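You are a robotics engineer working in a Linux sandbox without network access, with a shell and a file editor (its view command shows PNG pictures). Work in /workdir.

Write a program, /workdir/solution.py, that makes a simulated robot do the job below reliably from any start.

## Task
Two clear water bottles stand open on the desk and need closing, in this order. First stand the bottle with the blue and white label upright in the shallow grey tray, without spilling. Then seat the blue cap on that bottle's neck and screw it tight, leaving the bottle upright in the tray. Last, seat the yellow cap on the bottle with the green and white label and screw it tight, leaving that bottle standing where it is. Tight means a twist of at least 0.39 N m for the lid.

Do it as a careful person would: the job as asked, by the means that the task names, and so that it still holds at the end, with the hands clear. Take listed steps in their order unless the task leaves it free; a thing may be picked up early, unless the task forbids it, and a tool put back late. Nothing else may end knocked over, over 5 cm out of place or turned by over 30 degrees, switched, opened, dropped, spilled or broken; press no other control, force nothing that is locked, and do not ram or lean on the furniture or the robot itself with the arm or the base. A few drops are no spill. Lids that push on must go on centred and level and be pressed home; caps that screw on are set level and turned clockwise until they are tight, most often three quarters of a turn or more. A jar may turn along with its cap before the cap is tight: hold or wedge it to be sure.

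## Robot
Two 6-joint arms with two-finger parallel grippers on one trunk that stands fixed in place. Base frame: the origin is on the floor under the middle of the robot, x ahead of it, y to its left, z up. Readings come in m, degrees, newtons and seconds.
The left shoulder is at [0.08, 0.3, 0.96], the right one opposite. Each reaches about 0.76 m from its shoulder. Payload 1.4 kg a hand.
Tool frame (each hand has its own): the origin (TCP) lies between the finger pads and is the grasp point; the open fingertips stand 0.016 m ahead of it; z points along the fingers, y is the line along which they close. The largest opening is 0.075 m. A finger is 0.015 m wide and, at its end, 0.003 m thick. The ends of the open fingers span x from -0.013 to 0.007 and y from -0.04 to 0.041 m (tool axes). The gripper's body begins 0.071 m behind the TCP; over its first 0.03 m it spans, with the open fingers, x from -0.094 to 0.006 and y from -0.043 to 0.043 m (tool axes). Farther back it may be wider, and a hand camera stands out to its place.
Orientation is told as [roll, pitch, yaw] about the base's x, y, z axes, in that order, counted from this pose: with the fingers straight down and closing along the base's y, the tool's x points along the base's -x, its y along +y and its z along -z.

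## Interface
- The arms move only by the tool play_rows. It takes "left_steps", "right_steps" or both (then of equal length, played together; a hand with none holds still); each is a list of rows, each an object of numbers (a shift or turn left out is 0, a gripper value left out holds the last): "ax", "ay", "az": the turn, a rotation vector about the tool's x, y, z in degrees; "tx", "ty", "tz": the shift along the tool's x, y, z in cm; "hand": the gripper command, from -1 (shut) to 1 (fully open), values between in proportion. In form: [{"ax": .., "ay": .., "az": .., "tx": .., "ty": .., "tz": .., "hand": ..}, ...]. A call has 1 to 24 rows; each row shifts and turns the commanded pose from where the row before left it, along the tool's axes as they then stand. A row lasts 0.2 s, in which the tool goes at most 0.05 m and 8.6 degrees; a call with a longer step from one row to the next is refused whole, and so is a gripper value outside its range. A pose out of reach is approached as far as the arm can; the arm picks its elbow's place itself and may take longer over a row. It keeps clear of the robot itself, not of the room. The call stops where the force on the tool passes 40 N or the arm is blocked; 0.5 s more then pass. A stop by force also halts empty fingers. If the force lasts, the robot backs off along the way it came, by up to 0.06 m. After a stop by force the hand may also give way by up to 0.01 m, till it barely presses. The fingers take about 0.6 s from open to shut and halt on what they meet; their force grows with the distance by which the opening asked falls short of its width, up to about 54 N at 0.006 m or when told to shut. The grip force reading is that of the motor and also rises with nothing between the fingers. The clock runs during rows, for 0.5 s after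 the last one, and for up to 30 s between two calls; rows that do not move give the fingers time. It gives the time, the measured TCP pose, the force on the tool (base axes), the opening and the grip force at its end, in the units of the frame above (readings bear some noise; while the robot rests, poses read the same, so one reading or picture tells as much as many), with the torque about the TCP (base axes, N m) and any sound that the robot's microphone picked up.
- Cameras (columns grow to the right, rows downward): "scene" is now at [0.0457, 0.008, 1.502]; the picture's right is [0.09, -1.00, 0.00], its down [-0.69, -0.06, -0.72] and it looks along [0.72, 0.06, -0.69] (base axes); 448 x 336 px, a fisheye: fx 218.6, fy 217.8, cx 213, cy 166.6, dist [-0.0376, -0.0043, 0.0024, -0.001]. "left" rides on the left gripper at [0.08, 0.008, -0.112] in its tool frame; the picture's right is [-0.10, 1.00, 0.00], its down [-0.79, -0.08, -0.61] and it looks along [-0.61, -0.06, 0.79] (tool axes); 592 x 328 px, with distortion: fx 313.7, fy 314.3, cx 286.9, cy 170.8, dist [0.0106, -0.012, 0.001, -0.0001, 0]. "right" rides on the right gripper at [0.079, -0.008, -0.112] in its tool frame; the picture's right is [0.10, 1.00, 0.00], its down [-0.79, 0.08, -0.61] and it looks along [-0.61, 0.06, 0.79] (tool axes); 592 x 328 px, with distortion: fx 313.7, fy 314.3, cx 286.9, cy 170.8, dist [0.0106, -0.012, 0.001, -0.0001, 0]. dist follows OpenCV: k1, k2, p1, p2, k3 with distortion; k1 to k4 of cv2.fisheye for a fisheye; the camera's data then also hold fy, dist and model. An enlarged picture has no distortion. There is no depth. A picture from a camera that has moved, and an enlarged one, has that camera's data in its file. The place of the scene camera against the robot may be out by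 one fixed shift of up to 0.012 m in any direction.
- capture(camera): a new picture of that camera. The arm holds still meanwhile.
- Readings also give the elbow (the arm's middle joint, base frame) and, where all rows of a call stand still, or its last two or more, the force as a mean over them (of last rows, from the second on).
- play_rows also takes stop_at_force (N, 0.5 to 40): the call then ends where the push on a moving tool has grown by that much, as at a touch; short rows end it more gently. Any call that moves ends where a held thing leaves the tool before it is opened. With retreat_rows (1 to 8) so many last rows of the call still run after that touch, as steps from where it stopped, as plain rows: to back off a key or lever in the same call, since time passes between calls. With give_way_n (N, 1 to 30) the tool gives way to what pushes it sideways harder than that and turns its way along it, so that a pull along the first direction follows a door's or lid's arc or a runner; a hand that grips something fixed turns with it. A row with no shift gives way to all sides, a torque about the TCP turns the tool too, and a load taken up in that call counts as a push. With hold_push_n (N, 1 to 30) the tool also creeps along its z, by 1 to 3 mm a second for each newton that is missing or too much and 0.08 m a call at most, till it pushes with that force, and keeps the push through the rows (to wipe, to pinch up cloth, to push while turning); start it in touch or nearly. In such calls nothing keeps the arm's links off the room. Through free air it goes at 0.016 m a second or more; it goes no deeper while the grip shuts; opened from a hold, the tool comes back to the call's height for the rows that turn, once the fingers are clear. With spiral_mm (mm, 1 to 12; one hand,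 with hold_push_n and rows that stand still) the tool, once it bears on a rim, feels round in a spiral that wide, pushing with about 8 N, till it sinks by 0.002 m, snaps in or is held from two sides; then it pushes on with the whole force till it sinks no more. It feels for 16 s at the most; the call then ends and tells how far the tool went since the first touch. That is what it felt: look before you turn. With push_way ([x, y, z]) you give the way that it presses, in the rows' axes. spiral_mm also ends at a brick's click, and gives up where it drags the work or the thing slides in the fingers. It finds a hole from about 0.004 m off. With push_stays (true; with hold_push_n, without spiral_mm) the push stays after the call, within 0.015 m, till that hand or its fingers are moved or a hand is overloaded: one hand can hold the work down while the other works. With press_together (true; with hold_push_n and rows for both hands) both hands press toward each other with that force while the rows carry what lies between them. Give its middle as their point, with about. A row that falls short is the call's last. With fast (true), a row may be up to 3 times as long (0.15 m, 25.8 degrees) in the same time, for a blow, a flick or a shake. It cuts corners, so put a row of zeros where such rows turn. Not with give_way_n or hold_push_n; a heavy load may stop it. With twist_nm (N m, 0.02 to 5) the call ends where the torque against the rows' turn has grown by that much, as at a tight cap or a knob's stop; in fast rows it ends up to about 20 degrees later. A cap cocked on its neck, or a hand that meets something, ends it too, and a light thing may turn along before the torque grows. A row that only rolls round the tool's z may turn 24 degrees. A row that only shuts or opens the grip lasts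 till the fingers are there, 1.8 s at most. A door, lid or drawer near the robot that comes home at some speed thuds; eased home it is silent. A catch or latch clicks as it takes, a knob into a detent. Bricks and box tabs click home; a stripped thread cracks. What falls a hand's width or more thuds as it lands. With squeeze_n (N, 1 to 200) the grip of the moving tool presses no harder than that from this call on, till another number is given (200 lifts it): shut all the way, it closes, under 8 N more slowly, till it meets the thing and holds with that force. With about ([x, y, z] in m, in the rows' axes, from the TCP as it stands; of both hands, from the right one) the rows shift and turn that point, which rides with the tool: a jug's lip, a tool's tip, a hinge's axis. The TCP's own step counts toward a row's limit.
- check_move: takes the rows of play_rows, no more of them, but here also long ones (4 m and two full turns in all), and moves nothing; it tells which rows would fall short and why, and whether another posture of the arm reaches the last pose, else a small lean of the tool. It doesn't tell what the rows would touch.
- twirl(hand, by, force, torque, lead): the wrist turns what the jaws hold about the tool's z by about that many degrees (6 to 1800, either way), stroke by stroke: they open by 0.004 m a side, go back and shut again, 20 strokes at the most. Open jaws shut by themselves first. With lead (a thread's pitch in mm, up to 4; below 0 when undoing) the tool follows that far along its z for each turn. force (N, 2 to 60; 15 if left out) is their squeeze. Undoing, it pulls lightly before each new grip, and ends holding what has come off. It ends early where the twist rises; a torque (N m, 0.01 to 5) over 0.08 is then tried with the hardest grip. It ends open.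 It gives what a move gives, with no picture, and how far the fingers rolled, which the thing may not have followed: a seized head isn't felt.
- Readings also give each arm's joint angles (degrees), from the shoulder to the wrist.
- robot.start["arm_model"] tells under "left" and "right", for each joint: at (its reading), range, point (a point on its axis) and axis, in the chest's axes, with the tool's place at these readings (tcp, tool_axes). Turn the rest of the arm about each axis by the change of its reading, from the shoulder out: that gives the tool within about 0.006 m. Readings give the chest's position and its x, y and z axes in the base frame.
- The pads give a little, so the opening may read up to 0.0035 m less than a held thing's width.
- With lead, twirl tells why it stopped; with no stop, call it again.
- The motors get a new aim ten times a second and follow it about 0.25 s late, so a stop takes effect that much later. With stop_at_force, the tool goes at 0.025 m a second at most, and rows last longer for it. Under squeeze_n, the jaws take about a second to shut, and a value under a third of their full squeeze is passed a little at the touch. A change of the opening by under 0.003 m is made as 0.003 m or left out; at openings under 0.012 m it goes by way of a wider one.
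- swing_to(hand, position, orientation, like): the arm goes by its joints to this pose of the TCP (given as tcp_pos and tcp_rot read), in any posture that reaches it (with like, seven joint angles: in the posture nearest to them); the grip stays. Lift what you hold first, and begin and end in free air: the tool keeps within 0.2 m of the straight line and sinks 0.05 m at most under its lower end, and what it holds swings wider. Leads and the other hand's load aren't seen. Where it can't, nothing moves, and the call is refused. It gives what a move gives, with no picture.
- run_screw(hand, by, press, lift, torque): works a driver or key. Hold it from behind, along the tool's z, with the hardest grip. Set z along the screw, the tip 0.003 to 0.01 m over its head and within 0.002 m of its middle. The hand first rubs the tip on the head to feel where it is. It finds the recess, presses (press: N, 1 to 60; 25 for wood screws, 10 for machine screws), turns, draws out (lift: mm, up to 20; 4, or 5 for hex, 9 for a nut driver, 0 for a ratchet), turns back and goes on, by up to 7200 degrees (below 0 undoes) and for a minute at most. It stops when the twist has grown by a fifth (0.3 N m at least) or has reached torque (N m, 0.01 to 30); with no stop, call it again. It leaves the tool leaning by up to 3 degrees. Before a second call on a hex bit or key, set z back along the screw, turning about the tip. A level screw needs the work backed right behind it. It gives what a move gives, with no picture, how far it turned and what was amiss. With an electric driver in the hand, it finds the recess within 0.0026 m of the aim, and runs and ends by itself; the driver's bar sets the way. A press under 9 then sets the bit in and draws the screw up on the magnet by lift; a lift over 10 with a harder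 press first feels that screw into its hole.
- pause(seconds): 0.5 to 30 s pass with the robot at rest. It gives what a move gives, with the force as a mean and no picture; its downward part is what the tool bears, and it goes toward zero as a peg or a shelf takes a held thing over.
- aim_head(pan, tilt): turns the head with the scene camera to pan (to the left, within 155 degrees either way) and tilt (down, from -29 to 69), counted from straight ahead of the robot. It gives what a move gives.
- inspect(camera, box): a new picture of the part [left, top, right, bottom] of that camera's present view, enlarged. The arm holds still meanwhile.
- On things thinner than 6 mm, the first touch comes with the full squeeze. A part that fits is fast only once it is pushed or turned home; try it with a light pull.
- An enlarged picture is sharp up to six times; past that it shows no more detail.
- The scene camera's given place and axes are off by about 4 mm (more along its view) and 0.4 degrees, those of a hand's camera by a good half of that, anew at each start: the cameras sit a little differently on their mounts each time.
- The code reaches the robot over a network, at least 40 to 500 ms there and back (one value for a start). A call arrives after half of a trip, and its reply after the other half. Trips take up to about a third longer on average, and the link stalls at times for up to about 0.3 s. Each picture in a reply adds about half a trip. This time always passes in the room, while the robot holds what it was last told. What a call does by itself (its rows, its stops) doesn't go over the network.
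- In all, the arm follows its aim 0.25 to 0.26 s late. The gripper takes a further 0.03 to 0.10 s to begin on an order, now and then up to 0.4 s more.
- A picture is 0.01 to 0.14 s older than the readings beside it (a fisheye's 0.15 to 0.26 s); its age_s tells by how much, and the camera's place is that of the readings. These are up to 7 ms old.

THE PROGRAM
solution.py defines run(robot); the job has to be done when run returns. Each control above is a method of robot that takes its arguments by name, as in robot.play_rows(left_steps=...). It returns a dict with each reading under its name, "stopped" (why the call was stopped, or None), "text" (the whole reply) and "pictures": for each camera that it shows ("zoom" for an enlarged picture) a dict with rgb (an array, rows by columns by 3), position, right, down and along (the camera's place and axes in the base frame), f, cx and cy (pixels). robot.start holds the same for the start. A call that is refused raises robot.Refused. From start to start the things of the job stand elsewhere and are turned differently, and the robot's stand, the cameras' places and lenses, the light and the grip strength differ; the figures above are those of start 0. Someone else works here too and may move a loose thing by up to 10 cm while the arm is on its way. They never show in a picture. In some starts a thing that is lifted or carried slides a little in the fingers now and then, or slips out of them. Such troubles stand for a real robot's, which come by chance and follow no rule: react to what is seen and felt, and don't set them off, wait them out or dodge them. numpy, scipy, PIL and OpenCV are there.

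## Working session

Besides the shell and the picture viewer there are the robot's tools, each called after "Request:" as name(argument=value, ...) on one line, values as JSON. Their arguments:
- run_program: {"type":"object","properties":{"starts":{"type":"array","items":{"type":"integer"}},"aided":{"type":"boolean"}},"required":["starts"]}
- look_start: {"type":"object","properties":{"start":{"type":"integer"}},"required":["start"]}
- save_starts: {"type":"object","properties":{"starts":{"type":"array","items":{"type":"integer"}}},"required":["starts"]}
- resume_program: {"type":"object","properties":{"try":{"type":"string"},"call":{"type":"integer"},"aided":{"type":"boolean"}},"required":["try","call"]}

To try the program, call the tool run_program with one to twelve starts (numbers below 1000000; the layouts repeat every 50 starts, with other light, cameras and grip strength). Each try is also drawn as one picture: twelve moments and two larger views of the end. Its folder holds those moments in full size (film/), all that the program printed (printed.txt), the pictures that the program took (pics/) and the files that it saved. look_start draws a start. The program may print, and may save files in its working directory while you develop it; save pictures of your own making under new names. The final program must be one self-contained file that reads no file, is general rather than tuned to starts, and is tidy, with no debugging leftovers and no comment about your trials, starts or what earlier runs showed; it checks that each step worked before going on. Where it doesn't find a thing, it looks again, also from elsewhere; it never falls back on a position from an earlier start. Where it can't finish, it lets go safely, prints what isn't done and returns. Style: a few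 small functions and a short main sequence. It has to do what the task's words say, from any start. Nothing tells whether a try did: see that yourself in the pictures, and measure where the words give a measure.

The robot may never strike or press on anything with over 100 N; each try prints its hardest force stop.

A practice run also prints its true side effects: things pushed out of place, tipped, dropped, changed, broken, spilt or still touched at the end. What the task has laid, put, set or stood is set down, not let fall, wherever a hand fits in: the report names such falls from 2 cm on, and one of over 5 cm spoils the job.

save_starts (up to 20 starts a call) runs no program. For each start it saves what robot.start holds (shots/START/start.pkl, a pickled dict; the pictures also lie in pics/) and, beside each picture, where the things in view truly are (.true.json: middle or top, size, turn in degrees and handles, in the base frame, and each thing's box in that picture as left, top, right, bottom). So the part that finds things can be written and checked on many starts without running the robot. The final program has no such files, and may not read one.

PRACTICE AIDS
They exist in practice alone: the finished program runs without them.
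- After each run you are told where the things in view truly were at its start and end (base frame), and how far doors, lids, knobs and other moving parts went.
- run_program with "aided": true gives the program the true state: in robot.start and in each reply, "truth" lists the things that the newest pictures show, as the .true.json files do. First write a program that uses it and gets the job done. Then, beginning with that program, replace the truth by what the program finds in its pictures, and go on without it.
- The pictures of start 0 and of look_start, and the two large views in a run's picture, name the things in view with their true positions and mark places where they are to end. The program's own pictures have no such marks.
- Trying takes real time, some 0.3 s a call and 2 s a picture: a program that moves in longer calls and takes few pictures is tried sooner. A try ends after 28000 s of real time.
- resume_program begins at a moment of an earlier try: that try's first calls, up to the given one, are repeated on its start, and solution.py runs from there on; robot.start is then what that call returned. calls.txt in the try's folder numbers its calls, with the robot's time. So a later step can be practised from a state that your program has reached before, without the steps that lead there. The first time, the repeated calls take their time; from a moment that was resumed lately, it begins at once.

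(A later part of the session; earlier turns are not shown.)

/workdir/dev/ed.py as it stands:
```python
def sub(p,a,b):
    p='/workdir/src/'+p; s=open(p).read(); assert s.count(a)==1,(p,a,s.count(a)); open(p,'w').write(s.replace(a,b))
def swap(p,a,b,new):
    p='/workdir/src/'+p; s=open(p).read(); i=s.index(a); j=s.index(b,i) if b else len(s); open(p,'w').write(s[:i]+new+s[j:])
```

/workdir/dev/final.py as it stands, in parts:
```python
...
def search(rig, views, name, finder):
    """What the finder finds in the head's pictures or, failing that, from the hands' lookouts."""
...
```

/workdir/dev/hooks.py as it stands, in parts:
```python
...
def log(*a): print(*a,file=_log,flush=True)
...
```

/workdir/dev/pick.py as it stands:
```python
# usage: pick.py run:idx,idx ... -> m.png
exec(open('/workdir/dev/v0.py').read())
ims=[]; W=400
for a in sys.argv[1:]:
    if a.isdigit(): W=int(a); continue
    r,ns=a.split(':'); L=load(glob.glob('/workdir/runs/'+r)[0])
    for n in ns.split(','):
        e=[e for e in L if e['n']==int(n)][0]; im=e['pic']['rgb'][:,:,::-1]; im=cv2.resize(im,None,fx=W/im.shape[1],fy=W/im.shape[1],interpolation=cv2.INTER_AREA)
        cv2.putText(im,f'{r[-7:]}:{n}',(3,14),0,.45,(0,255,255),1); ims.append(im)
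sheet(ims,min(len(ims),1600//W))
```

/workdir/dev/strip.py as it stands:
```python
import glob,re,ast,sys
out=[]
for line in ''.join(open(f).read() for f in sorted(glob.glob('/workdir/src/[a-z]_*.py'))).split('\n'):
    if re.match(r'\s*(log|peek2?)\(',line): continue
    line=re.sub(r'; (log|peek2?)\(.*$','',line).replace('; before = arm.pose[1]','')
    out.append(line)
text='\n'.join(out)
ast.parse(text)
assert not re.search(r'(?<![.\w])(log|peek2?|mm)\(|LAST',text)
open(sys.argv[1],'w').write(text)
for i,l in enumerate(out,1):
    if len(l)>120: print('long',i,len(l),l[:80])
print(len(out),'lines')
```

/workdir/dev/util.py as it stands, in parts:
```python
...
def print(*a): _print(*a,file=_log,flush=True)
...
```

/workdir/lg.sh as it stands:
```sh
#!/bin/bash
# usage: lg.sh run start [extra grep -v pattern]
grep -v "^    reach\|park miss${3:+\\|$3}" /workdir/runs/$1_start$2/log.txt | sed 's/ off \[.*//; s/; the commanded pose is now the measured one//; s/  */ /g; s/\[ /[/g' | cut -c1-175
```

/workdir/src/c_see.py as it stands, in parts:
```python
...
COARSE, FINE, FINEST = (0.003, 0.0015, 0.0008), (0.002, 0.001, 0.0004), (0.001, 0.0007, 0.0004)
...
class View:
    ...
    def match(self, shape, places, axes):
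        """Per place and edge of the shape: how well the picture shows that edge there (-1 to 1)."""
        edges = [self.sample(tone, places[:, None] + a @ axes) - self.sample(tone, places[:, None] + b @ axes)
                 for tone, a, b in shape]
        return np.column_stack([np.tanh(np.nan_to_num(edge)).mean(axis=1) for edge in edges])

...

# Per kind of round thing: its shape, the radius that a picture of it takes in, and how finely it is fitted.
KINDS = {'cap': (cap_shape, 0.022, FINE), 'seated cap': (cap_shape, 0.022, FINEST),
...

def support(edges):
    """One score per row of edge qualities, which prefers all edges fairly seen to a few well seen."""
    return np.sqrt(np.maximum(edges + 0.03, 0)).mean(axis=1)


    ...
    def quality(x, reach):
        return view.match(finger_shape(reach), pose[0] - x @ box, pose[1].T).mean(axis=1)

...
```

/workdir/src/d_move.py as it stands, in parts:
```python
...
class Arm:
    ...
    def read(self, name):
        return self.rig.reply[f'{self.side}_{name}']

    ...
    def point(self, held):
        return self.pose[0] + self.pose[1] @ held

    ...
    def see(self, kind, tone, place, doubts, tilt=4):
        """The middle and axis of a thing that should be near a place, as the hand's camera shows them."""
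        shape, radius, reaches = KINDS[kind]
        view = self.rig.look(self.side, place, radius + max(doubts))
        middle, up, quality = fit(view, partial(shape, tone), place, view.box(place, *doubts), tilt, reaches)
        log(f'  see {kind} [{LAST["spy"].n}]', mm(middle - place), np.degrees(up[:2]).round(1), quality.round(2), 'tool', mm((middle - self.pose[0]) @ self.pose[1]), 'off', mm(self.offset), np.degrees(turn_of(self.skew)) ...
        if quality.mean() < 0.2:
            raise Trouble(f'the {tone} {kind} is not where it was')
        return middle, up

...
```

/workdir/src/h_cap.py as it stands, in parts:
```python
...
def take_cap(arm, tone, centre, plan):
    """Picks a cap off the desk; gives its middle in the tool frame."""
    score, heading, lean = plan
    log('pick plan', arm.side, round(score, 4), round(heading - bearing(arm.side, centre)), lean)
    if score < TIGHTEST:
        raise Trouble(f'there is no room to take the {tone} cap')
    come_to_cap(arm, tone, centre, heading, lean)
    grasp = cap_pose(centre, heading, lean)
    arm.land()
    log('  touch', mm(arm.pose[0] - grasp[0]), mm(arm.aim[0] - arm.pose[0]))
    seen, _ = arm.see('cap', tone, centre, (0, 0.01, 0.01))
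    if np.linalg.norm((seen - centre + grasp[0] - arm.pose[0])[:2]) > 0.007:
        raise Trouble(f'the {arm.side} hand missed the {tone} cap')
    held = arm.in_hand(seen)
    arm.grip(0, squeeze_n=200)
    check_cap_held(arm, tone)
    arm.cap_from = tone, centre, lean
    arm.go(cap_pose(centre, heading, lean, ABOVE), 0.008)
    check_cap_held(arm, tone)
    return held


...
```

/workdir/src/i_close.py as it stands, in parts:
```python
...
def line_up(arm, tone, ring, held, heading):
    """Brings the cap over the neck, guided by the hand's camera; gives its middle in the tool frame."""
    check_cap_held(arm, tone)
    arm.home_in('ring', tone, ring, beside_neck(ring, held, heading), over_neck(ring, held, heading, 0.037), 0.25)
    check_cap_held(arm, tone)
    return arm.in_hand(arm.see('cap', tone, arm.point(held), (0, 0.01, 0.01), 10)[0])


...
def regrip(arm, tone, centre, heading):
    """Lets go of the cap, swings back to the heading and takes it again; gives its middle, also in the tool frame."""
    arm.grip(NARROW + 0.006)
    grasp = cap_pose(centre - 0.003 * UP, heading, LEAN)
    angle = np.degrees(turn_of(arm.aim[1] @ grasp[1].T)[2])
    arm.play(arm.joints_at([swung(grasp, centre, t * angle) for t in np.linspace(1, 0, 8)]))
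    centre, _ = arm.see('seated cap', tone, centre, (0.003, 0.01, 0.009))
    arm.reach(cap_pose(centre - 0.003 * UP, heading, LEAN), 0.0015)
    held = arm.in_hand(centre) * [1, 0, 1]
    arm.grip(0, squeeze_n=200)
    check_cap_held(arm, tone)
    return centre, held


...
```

```bash
cd /workdir; for s in 57 53 58 76; do echo "== $s"; ./lg.sh 040 $s "stops so far" | awk '/EMULATE/{n=0;p=1} p&&/EMULATE|see |TROUBLE|width|over:|pick plan/{print; if(++n>=7)p=0} /TROUBLE/{p=0}' | sed 's/ tool.*//' | cut -c1-120; done
```

```text
== 57
EMULATE stand blue [-42.1 -68. 0. ]
 see bottle [20] [37.9 -12.1 -21.5] [1.7 0.6] [0.47 0.33 0.48 0. 0. ]
 see bottle [23] [11.3 12. -4. ] [1.2 0.7] [0.36 0.31 0.38 0. 0. ]
 see bottle [26] [2.6 5.3 0.7] [0.2 -1. ] [0.35 0.29 0.37 0. 0. ]
 width 0.0 miss [1.2 -0.1 2.4]
TROUBLE the right hand missed the blue bottle
EMULATE stand blue [-32.3 6.7 0. ]
 see bottle [49] [38.9 -11.4 -19.2] [0.6 2. ] [0.55 0.71 0.54 0.21 0.27]
 see bottle [51] [-0.2 1.9 1.1] [0.2 0.5] [0.45 0.64 0.48 0.15 0.28]
 width 0.0619 miss [-0.4 -2.4 -0.2]
 over: tray [0.1 0. 0. ] [0.15 0.79 0.88 0.59] bottle [3.5 -5.1 5.6] [6.5 4.2] [0. 0.38 0.54 -0. 0.26]
TROUBLE the blue bottle and the tray are not where they should be
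EMULATE stand tray 0.0
 see bottle [103] [6.8 -4.1 -18.7] [0.7 1.8] [0.57 0.71 0.6 0.2 0.3 ]
 see bottle [105] [-0.5 0.8 0.3] [0.3 0.6] [0.48 0.63 0.49 0.17 0.27]
 width 0.0619 miss [-0.3 0.2 -2.4]
 over: tray [-17.9 1.9 0. ] [0.12 -0.01 0.75 0.69] bottle [-1.6 3.1 0.8] [0.2 -1.2] [0.3 0.29 0.28 0.66 0.36]
 over: tray [-16.4 2.1 0. ] [0.12 -0.02 0.71 0.41] bottle [-1. 1.1 1.6] [-0.2 -0.6] [0.28 0.26 0.31 0.69 0.42]
TROUBLE the blue bottle and the tray are not where they should be
EMULATE blue cap [-48.8 -63.4 0. ]
pick plan right 0.04 0 35
 see cap [217] [15.1 44.2 -2.7] [8.8 8. ] [0.54 0.51 0.3 ]
 see cap [221] [10.1 5.7 -4.9] [1.8 -1.4] [0.62 0.61 0.32]
 see cap [223] [9.7 2.7 -6.8] [-4. -3.1] [0.84 0.79 0.42]
 see cap [229] [4. -0.6 -3.3] [-4. -0.4] [0.82 0.78 0.57]
 see cap [238] [-0.6 0.7 -1.1] [-1.4 0.4] [0.82 0.66 0.59]
EMULATE blue cap [24.4 22.2 0. ]
pick plan right 0.0193 45 35
 see cap [287] [-28.7 -20.1 -15.3] [-1.6 -7.6] [0.49 0.65 0.38]
 see cap [289] [4. 4.9 -0.4] [1.6 4. ] [0.56 0.71 0.41]
 see cap [295] [-0.4 1.7 3. ] [0.1 3.4] [0.6 0.57 0.39]
 see bottle [303] [-2.7 -12.6 7.4] [-3.5 0.3] [0.65 0.6 0.35 0.24 0.16]
 see bottle [305] [-2.9 1. 2. ] [-0.4 -0.3] [0.67 0.64 0.37 0.13 0.11]
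EMULATE green green [-66.1 -45. 0. ]
pick plan left 0.0321 -75 35
 see cap [436] [-10.1 -5.5 -3.1] [-1.6 -1.8] [0.54 0.66 0.38]
 see cap [441] [1.8 -3.3 1.1] [-0.7 -0.1] [0.6 0.79 0.51]
 see cap [451] [1.5 0.7 -1.1] [-0. -0.1] [0.57 0.68 0.24]
 see bottle [459] [-38.7 4.9 -34.7] [-5.7 6. ] [0.01 0.16 0.34 0.01 0.07]
TROUBLE the green bottle is not where it was
== 53
EMULATE stand blue [-58.4 -54.7 0. ]
 see bottle [20] [30.7 3.6 -27.6] [3.2 -1.5] [0.26 0.58 0.4 0. 0. ]
 see bottle [22] [4. -4.7 3.9] [0.9 -0.1] [0.39 0.31 0.27 0. 0. ]
TROUBLE the blue bottle is not where it was
EMULATE stand blue [5.7 -32.5 0. ]
 see bottle [40] [-7.8 25.6 -15.6] [5. 1.4] [0.46 0.56 0.52 0.21 0.26]
 see bottle [42] [1.2 3.9 -0.7] [0.7 -1. ] [0.51 0.61 0.59 0.17 0.41]
 width 0.063 miss [0.1 0.2 -1.1]
 over: tray [0.5 -0.6 0. ] [0.03 0.87 0.32 0.7 ] bottle [6. 23.5 0.6] [-5.4 4. ] [0.01 -0.01 0.08 0.6 0.37]
TROUBLE the blue bottle and the tray are not where they should be
EMULATE stand tray 0.0
 see bottle [94] [-1.2 -3.5 -15. ] [4.9 0.3] [0.62 0.66 0.49 0.19 0.23]
 see bottle [96] [0.7 1.2 0.2] [1. 0.] [0.51 0.58 0.41 0.14 0.3 ]
 width 0.0633 miss [-0.2 -0.2 -0.1]
 over: tray [0.2 -16.9 0. ] [0.27 0.02 0.3 0.04] bottle [-1.1 1. 1.5] [0.7 -0.3] [0.13 0.25 0.25 0.74 0.51]
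TROUBLE the blue bottle and the tray are not where they should be
EMULATE blue cap [-71.9 35. 0. ]
pick plan right -0.0123 85 40
TROUBLE there is no room to take the blue cap
EMULATE blue cap [-31.6 -9.6 0. ]
pick plan right 0.0179 80 35
 see cap [203] [17.9 16. -4.3] [4. -1.3] [0.58 0.84 0.47]
 see cap [209] [4. -1.9 3. ] [1.7 0.2] [0.64 0.86 0.54]
 see cap [218] [-0.6 1.4 3.2] [0.8 0.2] [0.48 0.76 0.18]
 see bottle [226] [-12.8 2.1 3.8] [0.2 1.1] [0.37 0.65 0.24 0.2 0.19]
 see bottle [229] [2.2 -2. 1.9] [-0.4 0.7] [0.49 0.67 0.19 0.14 0.17]
EMULATE green green [-29.5 -74.4 0. ]
pick plan left 0.035 -50 35
 see cap [350] [-7.1 0.4 4. ] [-1.3 2.1] [0.59 0.67 0.41]
 see cap [352] [0.2 -0.5 -0. ] [-0.1 0.1] [0.66 0.75 0.5 ]
 see cap [361] [0.8 0.9 -1. ] [1.4 0.8] [0.64 0.5 0.31]
 see bottle [369] [-5. 12.1 -21.4] [-0.7 -1.8] [0.42 0.05 0.44 0.04 0.13]
 see bottle [371] [6. -12.9 -5.4] [2.3 -2.6] [0.39 0.31 0.42 0. 0.02]
EMULATE green green [-9.7 -31.5 0. ]
pick plan left 0.0242 70 35
 see cap [407] [-7.7 -5.1 -0.4] [-0.2 1.8] [0.63 0.69 0.41]
 see cap [409] [0.8 1.9 -0.8] [-0.2 0.3] [0.71 0.78 0.53]
 see cap [414] [-0. -0.2 -0.3] [-0.6 0.7] [0.69 0.5 0.29]
 see bottle [422] [14.4 19.6 -23.3] [3.8 2.9] [0.64 0.63 0.85 0.16 0.12]
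 see bottle [425] [1.2 3. 0.4] [2. -0.5] [0.61 0.66 0.78 0.13 0.17]
== 58
EMULATE stand blue [-77.2 -21.1 0. ]
 see bottle [20] [40. -5.9 12.2] [3.2 -0.3] [0.22 0.08 0.13 -0.02 0.16]
TROUBLE the blue bottle is not where it was
EMULATE stand blue [-23.6 23.1 0. ]
 see bottle [36] [14.6 -9.8 21.8] [-2.8 0.7] [0.15 0.45 0.45 -0.01 0.07]
 see bottle [40] [8. 5.8 -8.5] [1.9 -2. ] [0.56 0.26 0.48 0.05 -0.01]
 see bottle [43] [-2.8 -3.9 1.5] [2.3 -4. ] [0.38 0.24 0.25 -0.01 0.1 ]
TROUBLE the blue bottle is not where it was
EMULATE stand tray 0.0
 see bottle [60] [4. -6.5 -16.1] [2.8 1.2] [0.42 0.71 0.17 0.28 0.22]
 see bottle [63] [3.2 2.6 1.6] [-0.3 0.2] [0.39 0.72 0.13 0.12 0.18]
 width 0.0633 miss [-0.4 -1.5 0.2]
 over: tray [-15. 1.9 0. ] [0.13 0.03 0.14 0.6 ] bottle [-0.6 -5.6 2.9] [-1.8 -3.4] [0.24 0.11 0.31 0.76 0.54]
TROUBLE the blue bottle and the tray are not where they should be
EMULATE blue cap [68.4 -41.4 0. ]
pick plan right 0.04 0 35
 see cap [163] [6.4 15.7 43. ] [8.4 4.1] [0. 0.04 0.03]
TROUBLE the blue cap is not where it was
EMULATE blue cap [32.8 -3.6 0. ]
pick plan right 0.038 20 35
 see cap [179] [-28.5 6.1 6.7] [-7.9 -8.2] [0.57 0.8 0.38]
 see cap [182] [-2.8 -2.7 6.9] [3.3 3. ] [0.76 0.8 0.46]
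 see cap [185] [-0.1 2.1 -0.4] [1.1 1.8] [0.77 0.83 0.53]
 see cap [195] [-1.1 0.3 -1.6] [1.6 0.6] [0.77 0.7 0.43]
 see bottle [203] [-6.6 -2.5 -5.2] [1.9 0.4] [0.52 0.7 0.13 0.24 0.19]
EMULATE green green [-79.6 -8.3 0. ]
pick plan left 0.0365 -35 35
 see cap [307] [-2.8 -5. 1.4] [0. 2.8] [0.61 0.65 0.39]
 see cap [311] [0.6 1.2 -0.4] [0.5 0.9] [0.69 0.67 0.5 ]
 see cap [318] [0.7 1. -0.2] [-0.2 0.2] [0.64 0.35 0.41]
 see bottle [326] [32.7 -30.1 9.7] [4.6 4.5] [0.21 0.08 0.46 -0.01 0.31]
 see bottle [328] [12.4 2. -7.1] [4. 1.] [0.01 0.21 0.58 0.12 0.26]
EMULATE green green [-32.4 6.2 0. ]
pick plan left 0.0298 -85 35
 see cap [358] [3.3 -0.7 6. ] [0.6 3.9] [0.53 0.68 0.37]
 see cap [361] [-0.4 0.4 0.7] [-0.1 0.8] [0.6 0.8 0.45]
 see cap [370] [-0.4 0.2 -0.4] [-0.2 -0.2] [0.54 0.74 0.21]
 see bottle [378] [17. -8.3 20.4] [2.4 -4.2] [0.34 0.69 0.84 0.15 0.04]
 see bottle [380] [4.8 -1.3 1.2] [-1.8 -1.6] [0.54 0.78 0.78 0.1 0.13]
== 76
EMULATE stand blue [-13.5 -78.9 0. ]
 see bottle [20] [3.4 -10. 5.1] [0.8 -2.1] [0.28 0.28 0.4 0. 0. ]
TROUBLE the blue bottle is not where it was
EMULATE stand blue [-8.3 -32. 0. ]
 see bottle [37] [-1.9 17.6 9.8] [0.1 -2. ] [0.38 0.51 0.52 0.15 0.16]
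 see bottle [43] [0.4 1. 0.5] [0.4 -0.6] [0.36 0.55 0.44 0.14 0.3 ]
 width 0.0614 miss [-0.6 -0.3 0.7]
 over: tray [0.6 -0.1 0. ] [0.11 0.85 0.36 0.82] bottle [-0.5 19.8 -1.2] [4.1 4.8] [0.08 0.03 0.03 0.71 0.46]
TROUBLE the blue bottle and the tray are not where they should be
EMULATE stand tray 0.0
 see bottle [101] [-9.4 -13.4 9.3] [0.1 -2.2] [0.34 0.53 0.38 0.16 0.24]
 see bottle [103] [-0.2 0.6 0. ] [0.4 -0.5] [0.39 0.52 0.43 0.14 0.25]
 width 0.0617 miss [-1. 0.1 -0.5]
 over: tray [13.5 -20. 0. ] [0.09 -0.01 0.54 0.35] bottle [-1.9 0.9 1. ] [0.1 -0.4] [0.28 0.21 0.29 0.71 0.49]
TROUBLE the blue bottle and the tray are not where they should be
EMULATE blue cap [46.6 -65. 0. ]
pick plan right 0.04 0 35
 see cap [212] [19.9 30.7 34.1] [8.1 -4.1] [0. 0.05 0. ]
TROUBLE the blue cap is not where it was
EMULATE blue cap [-30.4 12.8 0. ]
pick plan right 0.0138 90 35
 see cap [228] [27.9 -15.2 0.5] [0.1 -8.2] [0.39 0.71 0.37]
 see cap [231] [0.7 -1.7 2.1] [2.1 2.8] [0.51 0.79 0.39]
 see cap [240] [0.8 0.9 1.2] [0.2 3.2] [0.44 0.71 0.09]
 see bottle [249] [1.7 -8.5 -1.1] [0.1 1.1] [0.36 0.53 0.16 0.18 0.18]
 see bottle [251] [-2.2 0.6 0.4] [0.3 -0.6] [0.51 0.57 0.14 0.12 0.1 ]
EMULATE green green [-79.9 3.3 0. ]
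pick plan left 0.0385 -15 35
 see cap [351] [-3.6 -8. -1.5] [0.6 0.1] [0.61 0.6 0.41]
 see cap [353] [0.6 -0.2 -0.4] [0.1 0.7] [0.68 0.63 0.5 ]
 see cap [358] [-0.2 -0.1 -0.4] [0.4 -0.4] [0.67 0.42 0.42]
 see bottle [366] [36.7 -29.6 7.9] [-0.9 -2.8] [0.52 0.15 0.02 0.02 0.16]
TROUBLE the green bottle is not where it was
EMULATE green green [-21.9 -24.7 0. ]
pick plan left 0.0371 -25 35
 see cap [397] [-2.7 -7.4 -1.5] [0.9 0.7] [0.58 0.56 0.37]
 see cap [399] [-0.1 -0.7 -0. ] [-0.4 -0.6] [0.68 0.62 0.5 ]
 see cap [404] [-0.3 0.1 -0.7] [0.6 0.3] [0.66 0.37 0.42]
 see bottle [412] [7.5 16.8 11.6] [2.9 -1.9] [0.58 0.56 0.66 0.15 0.09]
 see bottle [414] [2.5 2.5 -0.2] [1.1 -1.5] [0.63 0.63 0.78 0.1 0.1 ]
```

```bash
cd /workdir; python3 - <<'E'
import glob,re,numpy as np
np.set_printoptions(precision=2,suppress=True,linewidth=200)
K={}
for f in glob.glob('runs/03[5-9]_start*/log.txt'):
    L=[l for l in open(f) if not l.startswith('    reach') and 'play_rows' not in l]
    for p,a in zip(L,L[1:]):
        m=re.match(r'  see (\w+)',a)
        if m:
            g=re.findall(r'\[([^\]]*)\]',a); far='route' in p
            if not far and 'see '+m[1] not in p: continue
            q=[float(x) for x in g[3].split()]
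            K.setdefault((m[1],'far' if far else 'near'),[]).append([np.linalg.norm([float(x) for x in g[1].split()]),np.mean(q),np.sqrt(np.maximum(np.array(q)+.03,0)).mean()]+q)
for k,v in sorted(K.items()):
    print(k,len(v)); print(np.percentile(np.array(v),[0,1,5,50,99,100],axis=0))
E
```

```text
('bottle', 'far') 178
[[ 2.91  0.22  0.46  0.23  0.27  0.02  0.05  0.  ]
 [ 4.24  0.24  0.51  0.26  0.39  0.04  0.08  0.02]
 [ 5.32  0.3   0.55  0.32  0.44  0.12  0.1   0.04]
 [13.87  0.4   0.63  0.55  0.62  0.52  0.17  0.2 ]
 [39.4   0.54  0.74  0.75  0.76  0.87  0.25  0.34]
 [39.89  0.57  0.75  0.8   0.77  0.88  0.34  0.51]]
('bottle', 'near') 181
[[ 0.68  0.2   0.44  0.28  0.2  -0.1  -0.16  0.01]
 [ 0.78  0.21  0.45  0.3   0.25 -0.03 -0.04  0.02]
 [ 1.    0.29  0.53  0.37  0.4   0.1   0.02  0.04]
 [ 2.44  0.39  0.62  0.56  0.62  0.49  0.13  0.17]
 [ 7.38  0.52  0.71  0.74  0.75  0.85  0.19  0.39]
 [ 9.21  0.55  0.74  0.77  0.76  0.87  0.22  0.5 ]]
('cap', 'far') 123
[[ 1.51  0.49  0.72  0.28  0.55  0.36]
 [ 2.99  0.5   0.72  0.4   0.56  0.36]
 [ 4.98  0.51  0.74  0.45  0.6   0.38]
 [10.27  0.58  0.78  0.61  0.69  0.45]
 [22.33  0.71  0.85  0.72  0.88  0.61]
 [23.51  0.71  0.86  0.74  0.88  0.61]]
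('cap', 'near') 122
[[0.37 0.52 0.74 0.47 0.51 0.38]
 [0.55 0.54 0.75 0.51 0.55 0.39]
 [0.74 0.56 0.77 0.52 0.6  0.43]
 [1.75 0.64 0.82 0.65 0.76 0.51]
 [4.62 0.74 0.87 0.8  0.88 0.68]
 [4.93 0.78 0.9  0.85 0.88 0.7 ]]
('ring', 'far') 105
[[ 1.64  0.51  0.74  0.52  0.48  0.48]
 [ 1.75  0.52  0.74  0.54  0.48  0.49]
 [ 2.8   0.54  0.75  0.57  0.5   0.5 ]
 [ 8.43  0.64  0.82  0.66  0.61  0.64]
 [20.24  0.78  0.9   0.78  0.75  0.8 ]
 [24.66  0.78  0.9   0.78  0.77  0.81]]
('ring', 'near') 116
[[0.64 0.65 0.83 0.59 0.64 0.67]
 [0.68 0.66 0.83 0.6  0.65 0.67]
 [1.05 0.68 0.84 0.63 0.68 0.7 ]
 [3.7  0.74 0.88 0.72 0.74 0.77]
 [9.11 0.79 0.9  0.78 0.79 0.82]
 [9.69 0.79 0.9  0.79 0.8  0.82]]
```

```bash
cd /workdir; ls runs/039_start70 runs/039_start70/pics | head -20; python3 - <<'E'
import glob,re,numpy as np,collections
B=collections.defaultdict(list); n=0
for f in sorted(glob.glob('runs/03[0-9]_start*/log.txt')):
    t=open(f).read()
    if 'carry plan' not in t: continue
    s=int(re.search(r'start(\d+)',f)[1]); first=t.split('carry plan')[0]
    def last(p,txt):
        m=re.findall(p+r'\s*(?:-?\d+ )?\[([^\]]*)\]',txt); return np.array([float(x) for x in m[-1].split()])[:2] if m else None
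    tray=last('find tray',first); b=last('find blue',first); n+=1
    B[s%50].append((f[5:-8],b-tray))
    for name,exp in(('cap blue',[100,-80]),('cap yellow',[100,390])):
        for part in t.split('pick plan')[:-1]:
            c=last('find '+name,part)
            if c is not None and np.linalg.norm(c-tray-exp)>15: print(f[5:-8],name,(c-tray-exp).round())
for k,v in sorted(B.items()):
    P=np.array([p for _,p in v])
    if np.ptp(P,axis=0).max()>8: print(k,[(a,p.round().tolist()) for a,p in v])
print(n,len(B))
E
```

```text
runs/039_start70:
calls.txt
film
film.png
log.pkl
log.txt
pics
printed.txt
solution.py

runs/039_start70/pics:
000_left.json
000_left.png
000_right.json
000_right.png
000_scene.json
000_scene.png
011_scene.json
011_scene.png
012_zoom.json
035_start13 cap blue [291. 517.]
035_start6 cap blue [285. 519.]
036_start2 cap blue [-217.  534.]
036_start20 cap blue [-221.  789.]
036_start21 cap yellow [ 197. -153.]
036_start24 cap yellow [193.  60.]
037_start2 cap blue [-216.  535.]
037_start21 cap yellow [198.  59.]
038_start12 cap yellow [ 200. -151.]
038_start16 cap blue [205. -50.]
039_start63 cap blue [291. 521.]
039_start70 cap blue [-215.  533.]
039_start71 cap yellow [ 192. -150.]
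039_start74 cap yellow [ 191. -152.]
55 30
```

```bash
cd /workdir; python3 - <<'E'
import glob,re,numpy as np
R=[]
for f in glob.glob('runs/03[5-9]_start*/log.txt'):
    L=[l for l in open(f) if not l.startswith('    reach') and 'play_rows' not in l]
    for p,a in zip(L,L[1:]):
        if a.startswith('  see bottle'):
            g=re.findall(r'\[([^\]]*)\]',a); q=[float(x) for x in g[3].split()]
            R.append((round(np.mean(q),2),f[5:-8],g[0],'far' if 'route' in p else 'near',' '.join(g[1].split()),' '.join(g[2].split()),q))
for r in sorted(R)[:12]: print(*r)
E
```

```text
0.15 037_start125 219 near -42.1 -10.1 16.9 7.8 -7.8 [0.13, 0.06, 0.16, 0.14, 0.28]
0.15 037_start125 89 near -22.3 -3.8 10.9 6.5 -7.7 [0.01, 0.07, 0.12, 0.22, 0.35]
0.18 037_start125 349 near -32. 0.8 5.1 -1.9 -1. [0.28, 0.32, 0.28, 0.0, 0.0]
0.19 037_start125 154 near -23.2 8.7 -6. 0.4 0.6 [0.35, 0.37, 0.25, 0.0, 0.0]
0.19 037_start125 284 near -17.5 13.8 -13. 2.1 1.2 [0.34, 0.38, 0.23, 0.0, 0.0]
0.19 037_start125 414 near -20.9 10.7 -8.7 1.6 0.2 [0.34, 0.35, 0.24, 0.0, 0.0]
0.2 037_start122 100 near -2.6 -7.1 -1.5 4. -0.3 [0.44, 0.2, 0.32, 0.04, 0.02]
0.2 037_start122 105 near 2.2 -4.9 2.6 1. 1.2 [0.41, 0.25, 0.29, 0.04, 0.01]
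0.22 036_start10 100 near -5.5 0.4 -2.8 1.1 0.8 [0.28, 0.56, 0.06, -0.02, 0.2]
0.22 036_start10 91 near 1.2 0.8 9.1 -3.2 1. [0.62, 0.3, -0.01, 0.14, 0.07]
0.22 036_start11 122 far -3.7 -11. 22.9 -4.7 2.7 [0.44, 0.27, 0.1, 0.15, 0.15]
0.22 036_start11 127 near -4.2 4.2 0.6 0.4 -0.9 [0.62, 0.24, 0.12, 0.1, 0.03]
```

```bash
cd /workdir; for a in "036 10" "036 11" "037 122"; do echo "== $a"; ./lg.sh $a "stops so far" | awk '/close plan/{c++} c==1' | grep "close plan\|see bottle\|width\|TROUBLE" | cut -c1-130; done; python3 dev/pick.py 036_start10:89,91,100 036_start11:122,127 037_start122:98,100,105 400
```

```text
== 036 10
close plan 0.0411 10 20 (90, 0.13)
 see bottle [89] [15.5 -22.7 14. ] [-7. 3.5] [0.34 0.7 0.02 0.34 0.3 ] tool [-34.7 -15.1 118.7]
 see bottle [91] [1.2 0.8 9.1] [-3.2 1. ] [0.62 0.3 -0.01 0.14 0.07] tool [1.4 2.1 57.4]
 see bottle [97] [-0.5 2.6 6.8] [-3.1 -0.4] [0.33 0.68 0.1 -0.01 0.2 ] tool [4.1 1.6 55. ]
 see bottle [100] [-5.5 0.4 -2.8] [1.1 0.8] [0.28 0.56 0.06 -0.02 0.2 ] tool [15.6 -2.9 53.1]
 width 0.0605 miss [-0.4 -1.2 0.6]
== 036 11
close plan 0.0423 0 15 (90, 0.13)
 see bottle [122] [-3.7 -11. 22.9] [-4.7 2.7] [0.44 0.27 0.1 0.15 0.15] tool [-37.2 -11. 96.5]
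 see bottle [127] [-4.2 4.2 0.6] [0.4 -0.9] [0.62 0.24 0.12 0.1 0.03] tool [11.1 0.2 51.1]
 width 0.0624 miss [-0.7 0.6 -0.5]
== 037 122
close plan 0.0429 0 -5 (90, 0.13)
 see bottle [98] [4.6 -17.9 32.3] [-3.1 7.3] [0.23 0.5 0.35 0.05 -0. ] tool [-49.2 -3.6 107.4]
 see bottle [100] [-2.6 -7.1 -1.5] [4. -0.3] [0.44 0.2 0.32 0.04 0.02] tool [12.2 -6.8 61.9]
 see bottle [105] [2.2 -4.9 2.6] [1. 1.2] [0.41 0.25 0.29 0.04 0.01] tool [7.6 -1.5 62.1]
TROUBLE the blue bottle is not where it was
```

View /workdir/m.png

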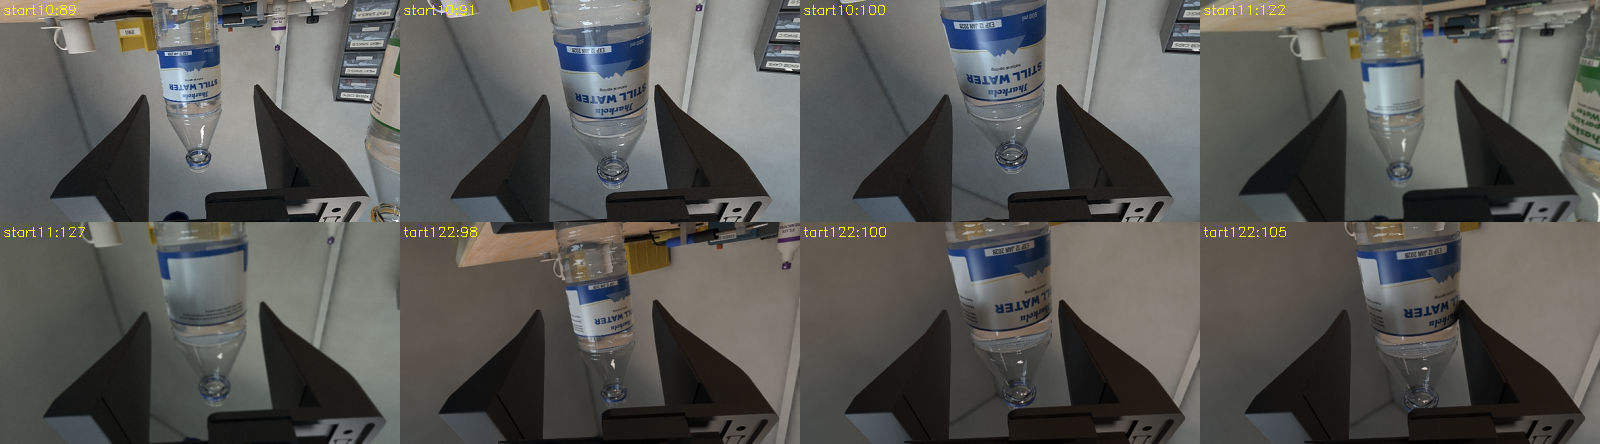

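```bash
cd /workdir; for s in 107 177 125 3; do echo "== $s"; awk '/close plan/{c++} c>=2' runs/038_start$s/log.txt | grep "PEEK\|width\|close plan" | sed 's/  */ /g; s/\[ /[/g; s/| cap.*rel/rel/' | cut -c1-150; done
```

```text
== 107
close plan 0.0426 0 5 (90, 0.13)
 width 0.0598 miss [1.1 -1.9 -1.3]
 PEEK sweep [301] bottle [460. 329. 867.] tilt 1 yaw -33.0 rel 153.0
 PEEK seated [307] bottle [453. 334. 867.] tilt 2 yaw -33.0 rel 104.0 | l miss [4.6 -5.2 0.3] | r miss [7. -5.8 1. ]
 PEEK turned [315] bottle [453. 335. 867.] tilt 2 yaw -33.0 rel 57.0 | l miss [5.7 -4.8 0.1] | r miss [7.2 -6. 1. ]
 PEEK turned [322] bottle [453. 335. 867.] tilt 2 yaw -33.0 rel 9.0 | l miss [5.5 -5.2 0.6] | r miss [7. -6. 1.]
 PEEK turned [329] bottle [453. 335. 867.] tilt 2 yaw -33.0 rel 320.0 | l miss [4.8 -4.8 0.1] | r miss [6.7 -5.9 1. ]
 PEEK turned [337] bottle [454. 335. 867.] tilt 2 yaw -33.0 rel 272.0 | l miss [4.6 -4.9 0.2] | r miss [6.4 -5.8 0.8]
 PEEK turned [347] bottle [455. 333. 867.] tilt 2 yaw -41.0 rel 245.0 | l miss [-0. 0. -0.] | r miss [0. -0. 0.]
 PEEK turned [355] bottle [454. 335. 867.] tilt 1 yaw -41.0 rel 243.0 | l miss [0. 0. 0.] | r miss [0. 0. -0.]
 PEEK end [367] bottle [456. 337. 866.] tilt 0 yaw -41.0 rel 243.0
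== 177
close plan 0.0432 0 5 (90, 0.13)
 width 0.0584 miss [-1.1 0.3 -1.8]
 PEEK sweep [239] bottle [476. 89. 867.] tilt 1 yaw -24.0 rel 301.0
 PEEK seated [245] bottle [473. 93. 867.] tilt 2 yaw -24.0 rel 253.0 | l miss [1.9 -2.1 -1.9] | r miss [5.1 -7.9 0.2]
 PEEK turned [253] bottle [473. 93. 867.] tilt 2 yaw -24.0 rel 204.0 | l miss [2.1 -1.2 -2.4] | r miss [4.8 -8. 0.1]
 PEEK turned [261] bottle [474. 93. 867.] tilt 2 yaw -24.0 rel 156.0 | l miss [1.3 -0.2 -2.6] | r miss [4.1 -7.5 0.2]
 PEEK turned [269] bottle [474. 93. 867.] tilt 2 yaw -24.0 rel 107.0 | l miss [0.7 0.6 -2. ] | r miss [3.8 -7.4 0.1]
 PEEK turned [276] bottle [474. 93. 867.] tilt 2 yaw -24.0 rel 59.0 | l miss [1.4 -0.1 -0.9] | r miss [3.9 -7.5 0.1]
 PEEK turned [283] bottle [475. 93. 867.] tilt 2 yaw -25.0 rel 41.0 | l miss [-0. 0. 0.] | r miss [0. 0. 0.]
 PEEK turned [295] bottle [475. 94. 867.] tilt 1 yaw -26.0 rel 37.0 | l miss [0. 0. 0.] | r miss [0. -0. 0.]
 PEEK end [308] bottle [477. 96. 866.] tilt 0 yaw -27.0 rel 38.0
== 125
close plan 0.0424 0 0 (90, 0.13)
 width 0.0598 miss [-0.5 -0.4 -1.6]
 PEEK sweep [298] bottle [495. 86. 867.] tilt 1 yaw -65.0 rel 340.0
 PEEK seated [304] bottle [494. 87. 867.] tilt 1 yaw -66.0 rel 292.0 | l miss [-2.9 -5.2 0.7] | r miss [-0.9 -3.4 0.6]
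 PEEK turned [314] bottle [495. 86. 867.] tilt 1 yaw -66.0 rel 243.0 | l miss [-2.6 -6.7 0.3] | r miss [-1.2 -3.2 0.6]
 PEEK turned [322] bottle [495. 86. 867.] tilt 1 yaw -66.0 rel 194.0 | l miss [-2.4 -7. -0.1] | r miss [-1.2 -3.2 0.6]
 PEEK turned [329] bottle [495. 87. 867.] tilt 1 yaw -66.0 rel 144.0 | l miss [-2.9 -6.2 -0.7] | r miss [-1.1 -3.4 0.7]
 PEEK turned [336] bottle [495. 86. 867.] tilt 1 yaw -66.0 rel 95.0 | l miss [-3. -5.7 4.1] | r miss [-1.5 -3. 0.6]
 PEEK turned [343] bottle [495. 87. 867.] tilt 1 yaw -66.0 rel 82.0 | l miss [-0. -0. 0.] | r miss [0. 0. 0.]
 PEEK turned [355] bottle [495. 89. 867.] tilt 0 yaw -66.0 rel 79.0 | l miss [0. -0. -0.] | r miss [0. 0. 0.]
 PEEK end [368] bottle [495. 89. 866.] tilt 0 yaw -66.0 rel 78.0
== 3
close plan 0.0427 0 0 (90, 0.13)
 width 0.0598 miss [0.5 -0.8 -0.6]
 PEEK sweep [283] bottle [454. 297. 867.] tilt 0 yaw 105.0 rel 127.0
 PEEK seated [289] bottle [448. 301. 867.] tilt 1 yaw 104.0 rel 79.0 | l miss [3.8 -3.8 -3.6] | r miss [4. -3.8 1.8]
 PEEK turned [297] bottle [450. 300. 867.] tilt 2 yaw 104.0 rel 29.0 | l miss [0.7 -3.6 -2.8] | r miss [2.9 -3.6 1.6]
 PEEK turned [304] bottle [450. 300. 867.] tilt 2 yaw 104.0 rel 341.0 | l miss [1.6 -2.2 -2.5] | r miss [2.6 -3.5 1.6]
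 PEEK turned [312] bottle [450. 300. 867.] tilt 2 yaw 104.0 rel 293.0 | l miss [1. -2.6 -3. ] | r miss [2.2 -3.4 1.4]
 PEEK turned [319] bottle [451. 300. 867.] tilt 2 yaw 104.0 rel 245.0 | l miss [0. -2.6 -2.8] | r miss [1.4 -3. 1.5]
 PEEK turned [326] bottle [450. 300. 867.] tilt 1 yaw 103.0 rel 228.0 | l miss [-0. 0. 0.] | r miss [-0. 0. 0.]
 PEEK turned [337] bottle [450. 303. 867.] tilt 1 yaw 104.0 rel 225.0 | l miss [0. 0. 0.] | r miss [0. 0. -0.]
 PEEK end [349] bottle [449. 305. 866.] tilt 0 yaw 104.0 rel 224.0
```

```bash
cd /workdir; python3 - <<'E'
import glob,re,numpy as np
for f in sorted(glob.glob('runs/03[5-8]_start*/log.txt')+glob.glob('runs/040_start*/log.txt')):
    t=open(f).read(); s=''
    for part in t.split('PEEK seated')[1:]:
        part=part.split('close plan')[0]
        y=[float(x) for x in re.findall(r'yaw (-?[\d.]+) \| cap',part.split('PEEK end')[0])]
        d=(np.diff(y)+180)%360-180
        rel=[float(x) for x in re.findall(r'rel ([\d.]+)',part.split('PEEK end')[0])]
        s+=f'  {d[-3:].astype(int).tolist()} tot {int(-((np.diff(rel)+180)%360-180).sum())}'
    if re.search(r'\[[^\]]*-([4-9]|\d\d)',s): print(f[5:-8],s,'SLIP' if 'slid' in t.replace('slide ','') else '')
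E
grep -n "stroke\|torque" runs/038_start107/log.txt | tail -8 | cut -c1-200
```

```text
035_start6   [0, -7, -2] tot 221  [0, 0, 0] tot 218 
036_start10   [1, -7, -3] tot 221  [0, 0, -1] tot 218 
036_start11   [0, -4, -1] tot 226  [0, 0, 0] tot 221 SLIP
036_start21   [0, -5, -2] tot 225  [-1, -1, 0] tot 222 
036_start23   [0, -5, -2] tot 225  [0, -1, 0] tot 222 
037_start122   [0, -3, -4] tot 220  [0, -1, -1] tot 214 
037_start126   [0, -2, -1] tot 227  [0, -5, 0] tot 221 
037_start73   [0, -4, -1] tot 228  [0, 0, 0] tot 220 
038_start107   [0, -2, -1] tot 227  [0, -8, 0] tot 221 SLIP
038_start122   [0, -4, -2] tot 222  [0, -1, -1] tot 212 
038_start172   [0, -2, -4] tot 221  [0, -1, 0] tot 215 
038_start3   [0, -4, -2] tot 227  [0, -1, 1] tot 214 SLIP
199:  stroke 48 False 0.0304
203:  stroke 49 False 0.0304
207:  stroke 49 False 0.0304
212:  stroke 49 False 0.0304
219:  [346] play_rows stopped in row 11 (left hand): the torque grew by the amount asked; the commanded pose is now the measured one
220:  stroke 35 True 0.0304
224:  [354] play_rows stopped in row 3 (left hand): the torque grew by the amount asked; the commanded pose is now the measured one
225:  stroke 2 True 0.0304
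```

```bash
cd /workdir; python3 - <<'E'
import glob,re,numpy as np
np.set_printoptions(precision=2,suppress=True,linewidth=200)
G=[];T=[];P=[];F={'blue':[],'green':[]};C=[];TR=[];GQ=[]
for f in sorted(glob.glob('runs/03[5-9]_start*/log.txt')+glob.glob('runs/040_start*/log.txt')):
    L=[l for l in open(f) if not l.startswith('    reach') and 'play_rows' not in l and 'PEEK' not in l]
    lastb=None
    for i,(p,a) in enumerate(zip(L,L[1:])):
        g=[[float(x) for x in s.split()] for s in re.findall(r'\[([-\d. ]*)\]',a)]
        if a.startswith('  gap'):
            GQ.append([np.mean(g[4]),np.mean(g[5])])
            if 'stroke' in p: G.append(g[1][1])
        m=re.match(r'  find (blue|green)',a)
        if m and np.all(np.array(g[2])>[0.08, 0.15, -1, 0.35, -1]):
            F[m[1]].append(g[2]+[np.hypot(*g[1])])
            if m[1]=='blue': lastb=np.hypot(*g[1])
        if a.startswith('  find cap') and min(g[1])>.15 and np.mean(g[1])>.38: C.append(g[1]+[np.mean(g[1])])
        if a.startswith('  find tray') and np.all(np.sort(g[2])[1:]>[.3,.6,.6]): TR.append(np.sort(g[2]))
        if a.startswith('  placed') and abs(g[0][1])<25: P.append(g[0][:2]+[lastb])
pc=[0,1,5,50,95,99,100]
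print('gap',len(G),np.percentile(G,pc)); print('gapq',np.percentile(GQ,pc,axis=0).T)
print('placed',len(P),np.percentile(P,pc,axis=0).T)
for k in F: print(k,len(F[k]),np.percentile(F[k],pc,axis=0).T)
print('cap',np.percentile(C,pc,axis=0).T); print('tray',np.percentile(TR,pc,axis=0).T)
E
```

```text
gap 113 [ 6.5   6.5   9.86 10.6  11.14 11.3  11.4 ]
gapq [[0.29 0.41 0.46 0.57 0.64 0.65 0.69]
 [0.14 0.46 0.56 0.67 0.74 0.77 0.79]]
placed 96 [[-6.4  -6.3  -4.22  2.9   7.12  9.52 13.7 ]
 [-5.4  -5.3  -5.   -1.4   1.    1.92  2.3 ]
 [ 0.1   0.14  0.28  0.71  1.23  1.49  1.5 ]]
blue 326 [[0.15 0.15 0.18 0.3  0.39 0.43 0.47]
 [0.34 0.34 0.38 0.48 0.56 0.59 0.61]
 [0.17 0.18 0.22 0.33 0.48 0.53 0.53]
 [0.53 0.57 0.61 0.74 0.78 0.79 0.8 ]
 [0.23 0.27 0.35 0.52 0.7  0.74 0.76]
 [0.   0.1  0.14 0.6  1.21 1.49 3.96]]
green 320 [[0.23 0.23 0.25 0.33 0.42 0.44 0.45]
 [0.24 0.27 0.3  0.38 0.49 0.51 0.52]
 [0.09 0.09 0.15 0.25 0.36 0.41 0.43]
 [0.4  0.41 0.52 0.58 0.63 0.65 0.65]
 [0.16 0.22 0.23 0.32 0.4  0.43 0.43]
 [0.   0.1  0.1  0.36 0.92 2.13 3.96]]
cap [[0.16 0.19 0.29 0.59 0.76 0.79 0.82]
 [0.6  0.64 0.65 0.71 0.89 0.91 0.91]
 [0.27 0.29 0.35 0.59 0.73 0.75 0.77]
 [0.38 0.38 0.47 0.63 0.79 0.81 0.81]]
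tray [[0.02 0.02 0.15 0.5  0.88 0.89 0.89]
 [0.44 0.45 0.49 0.76 0.92 0.93 0.94]
 [0.8  0.82 0.83 0.89 0.95 0.96 0.96]
 [0.84 0.84 0.85 0.93 0.96 0.96 0.97]]
```

```bash
cd /workdir; python3 - <<'E'
import glob,re,numpy as np
np.set_printoptions(precision=2,suppress=True,linewidth=200)
A=[];B=[]
for f in sorted(glob.glob('runs/03[5-9]_start*/log.txt')+glob.glob('runs/040_start*/log.txt')):
    t=open(f).read()
    m=re.search(r'find tray\s*(?:-?\d+ )?\[([^\]]*)\]',t); tray=np.array([float(x) for x in m[1].split()])[:2]
    for m in set(re.findall(r'find cap (\w+) \[([^\]]*)\] \[([^\]]*)\]',t)):
        p=np.array([float(x) for x in m[1].split()])[:2]-tray-([100,-80] if m[0]=='blue' else [100,390]); q=np.array([float(x) for x in m[2].split()])
        (A if np.linalg.norm(p)<15 else B).append((round(q.mean(),2),f[5:-8],m[0],p.round().tolist(),q.tolist()))
print('true, weakest'); [print(*a) for a in sorted(A)[:10]]
print('elsewhere, strongest'); [print(*a) for a in sorted(B)[::-1][:10]]
E
```

```text
true, weakest
0.29 036_start24 yellow [2.0, 3.0] [0.18, 0.51, 0.18]
0.29 036_start24 yellow [2.0, 3.0] [0.18, 0.52, 0.18]
0.29 039_start74 yellow [1.0, 2.0] [0.15, 0.48, 0.23]
0.29 039_start74 yellow [1.0, 2.0] [0.15, 0.48, 0.23]
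0.29 039_start74 yellow [1.0, 2.0] [0.15, 0.48, 0.24]
0.3 036_start24 yellow [1.0, 3.0] [0.18, 0.52, 0.19]
0.3 036_start24 yellow [1.0, 3.0] [0.19, 0.52, 0.18]
0.3 036_start24 yellow [2.0, 3.0] [0.19, 0.52, 0.19]
0.32 036_start20 blue [1.0, -0.0] [0.16, 0.46, 0.35]
0.33 036_start20 blue [1.0, -0.0] [0.17, 0.47, 0.35]
elsewhere, strongest
0.64 040_start53 yellow [-10.0, 14.0] [0.61, 0.72, 0.58]
0.32 039_start216 blue [211.0, -18.0] [0.15, 0.45, 0.37]
0.32 037_start118 blue [214.0, -18.0] [0.12, 0.47, 0.37]
0.32 036_start19 blue [215.0, -20.0] [0.12, 0.46, 0.37]
0.31 039_start69 blue [210.0, -19.0] [0.1, 0.48, 0.36]
0.31 037_start118 blue [214.0, -18.0] [0.13, 0.44, 0.35]
0.31 036_start19 blue [215.0, -20.0] [0.12, 0.46, 0.36]
0.3 039_start69 blue [210.0, -19.0] [0.1, 0.47, 0.34]
0.3 039_start63 blue [209.0, -21.0] [0.15, 0.38, 0.36]
0.3 037_start105 blue [210.0, -21.0] [0.12, 0.43, 0.36]
```

```bash
cd /workdir; python3 - <<'E'
import glob,re,numpy as np
np.set_printoptions(precision=2,suppress=True,linewidth=200)
K={}
for f in sorted(glob.glob('runs/03[5-9]_start*/log.txt')):
    L=[l for l in open(f) if not l.startswith('    reach') and 'play_rows' not in l and 'PEEK' not in l]
    for p,a,n in zip(L,L[1:],L[2:]):
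        if a.startswith('  see cap'):
            q=[float(x) for x in re.findall(r'\[([^\]]*)\]',a)[3].split()]
            k='touch' if 'touch' in p else 'held' if 'see ring' in p else 'regrip' if 'stroke' in n else 'come'
            K.setdefault(k,[]).append(np.mean(q))
for k,v in K.items(): print(k,len(v),np.sort(v)[:6],np.median(v))
E
```

```text
come 244 [0.49 0.5  0.5  0.5  0.51 0.51] 0.6166666666666666
touch 120 [0.34 0.4  0.4  0.41 0.43 0.43] 0.5066666666666667
held 105 [0.52 0.53 0.54 0.54 0.55 0.55] 0.6
regrip 632 [0.51 0.53 0.54 0.55 0.56 0.57] 0.68
```

```bash
cd /workdir; python3 - <<'E'
exec(open('/workdir/dev/ed.py').read())
swap('c_see.py',"# Per kind of round thing:","def support(edges):","""# Per kind of round thing: its shape, the radius that a picture of it takes in, how finely it is fitted
# and the least quality that counts as seeing it.
KINDS = {'cap': (cap_shape, 0.022, FINE, 0.35), 'cap at hand': (cap_shape, 0.022, FINEST, 0.22),
         'ring': (ring_shape, 0.022, FINE, 0.35), 'bottle': (bottle_shape, 0.1, COARSE, 0.2)}


""")
sub('d_move.py',"shape, radius, reaches = KINDS[kind]","shape, radius, reaches, least = KINDS[kind]")
sub('d_move.py',"if quality.mean() < 0.2:","if quality.mean() < least:")
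sub('h_cap.py',"arm.see('cap', tone, centre, (0, 0.01, 0.01))","arm.see('cap at hand', tone, centre, (0, 0.01, 0.01))")
sub('i_close.py',"arm.see('cap', tone, arm.point(held), (0, 0.01, 0.01), 10)","arm.see('cap at hand', tone, arm.point(held), (0, 0.01, 0.01), 10)")
sub('i_close.py',"arm.see('seated cap', tone, centre, (0.003, 0.01, 0.009))","arm.see('cap at hand', tone, centre, (0.003, 0.01, 0.01))")
E
sed -n '/^# Per kind/,/^def evolve/p' src/c_see.py; cat dev/ed.py; python3 dev/strip.py dev/final.py; python3 - <<'E'
import ast,re
t=open('/workdir/dev/final.py').read(); T=ast.parse(t)
names=[n.name for n in ast.walk(T) if isinstance(n,(ast.FunctionDef,ast.ClassDef))]+[x.id for n in T.body if isinstance(n,ast.Assign) for tt in n.targets for x in ast.walk(tt) if isinstance(x,ast.Name)]
print('once:',[n for n in names if len(re.findall(r'\b'+n+r'\b',t))<2])
for f in ast.walk(T):
    if isinstance(f,ast.FunctionDef):
        st={x.id for x in ast.walk(f) if isinstance(x,ast.Name) and isinstance(x.ctx,ast.Store)}|{a.arg for a in f.args.args}
        ld={x.id for x in ast.walk(f) if isinstance(x,ast.Name) and isinstance(x.ctx,ast.Load)}
        if st-ld-{'_','self'}: print(f.name,st-ld-{'_','self'})
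print(sorted(((f.end_lineno-f.lineno+1,f.name) for f in ast.walk(T) if isinstance(f,ast.FunctionDef)))[-8:])
E
```

```text
# Per kind of round thing: its shape, the radius that a picture of it takes in, how finely it is fitted
# and the least quality that counts as seeing it.
KINDS = {'cap': (cap_shape, 0.022, FINE, 0.35), 'cap at hand': (cap_shape, 0.022, FINEST, 0.22),
         'ring': (ring_shape, 0.022, FINE, 0.35), 'bottle': (bottle_shape, 0.1, COARSE, 0.2)}


def support(edges):
    """One score per row of edge qualities, which prefers all edges fairly seen to a few well seen."""
    return np.sqrt(np.maximum(edges + 0.03, 0)).mean(axis=1)


def evolve(score, size, reaches, count=240):
def sub(p,a,b):
    p='/workdir/src/'+p; s=open(p).read(); assert s.count(a)==1,(p,a,s.count(a)); open(p,'w').write(s.replace(a,b))
def swap(p,a,b,new):
    p='/workdir/src/'+p; s=open(p).read(); i=s.index(a); j=s.index(b,i) if b else len(s); open(p,'w').write(s[:i]+new+s[j:])
1161 lines
once: []
ring_from_cap {'up'}
[(17, 'joints_for'), (17, 'plan_closing'), (17, 'stand_in_tray'), (18, 'take_cap'), (19, 'play'), (20, 'close_bottle'), (20, 'plan_carry'), (21, 'seat')]
```

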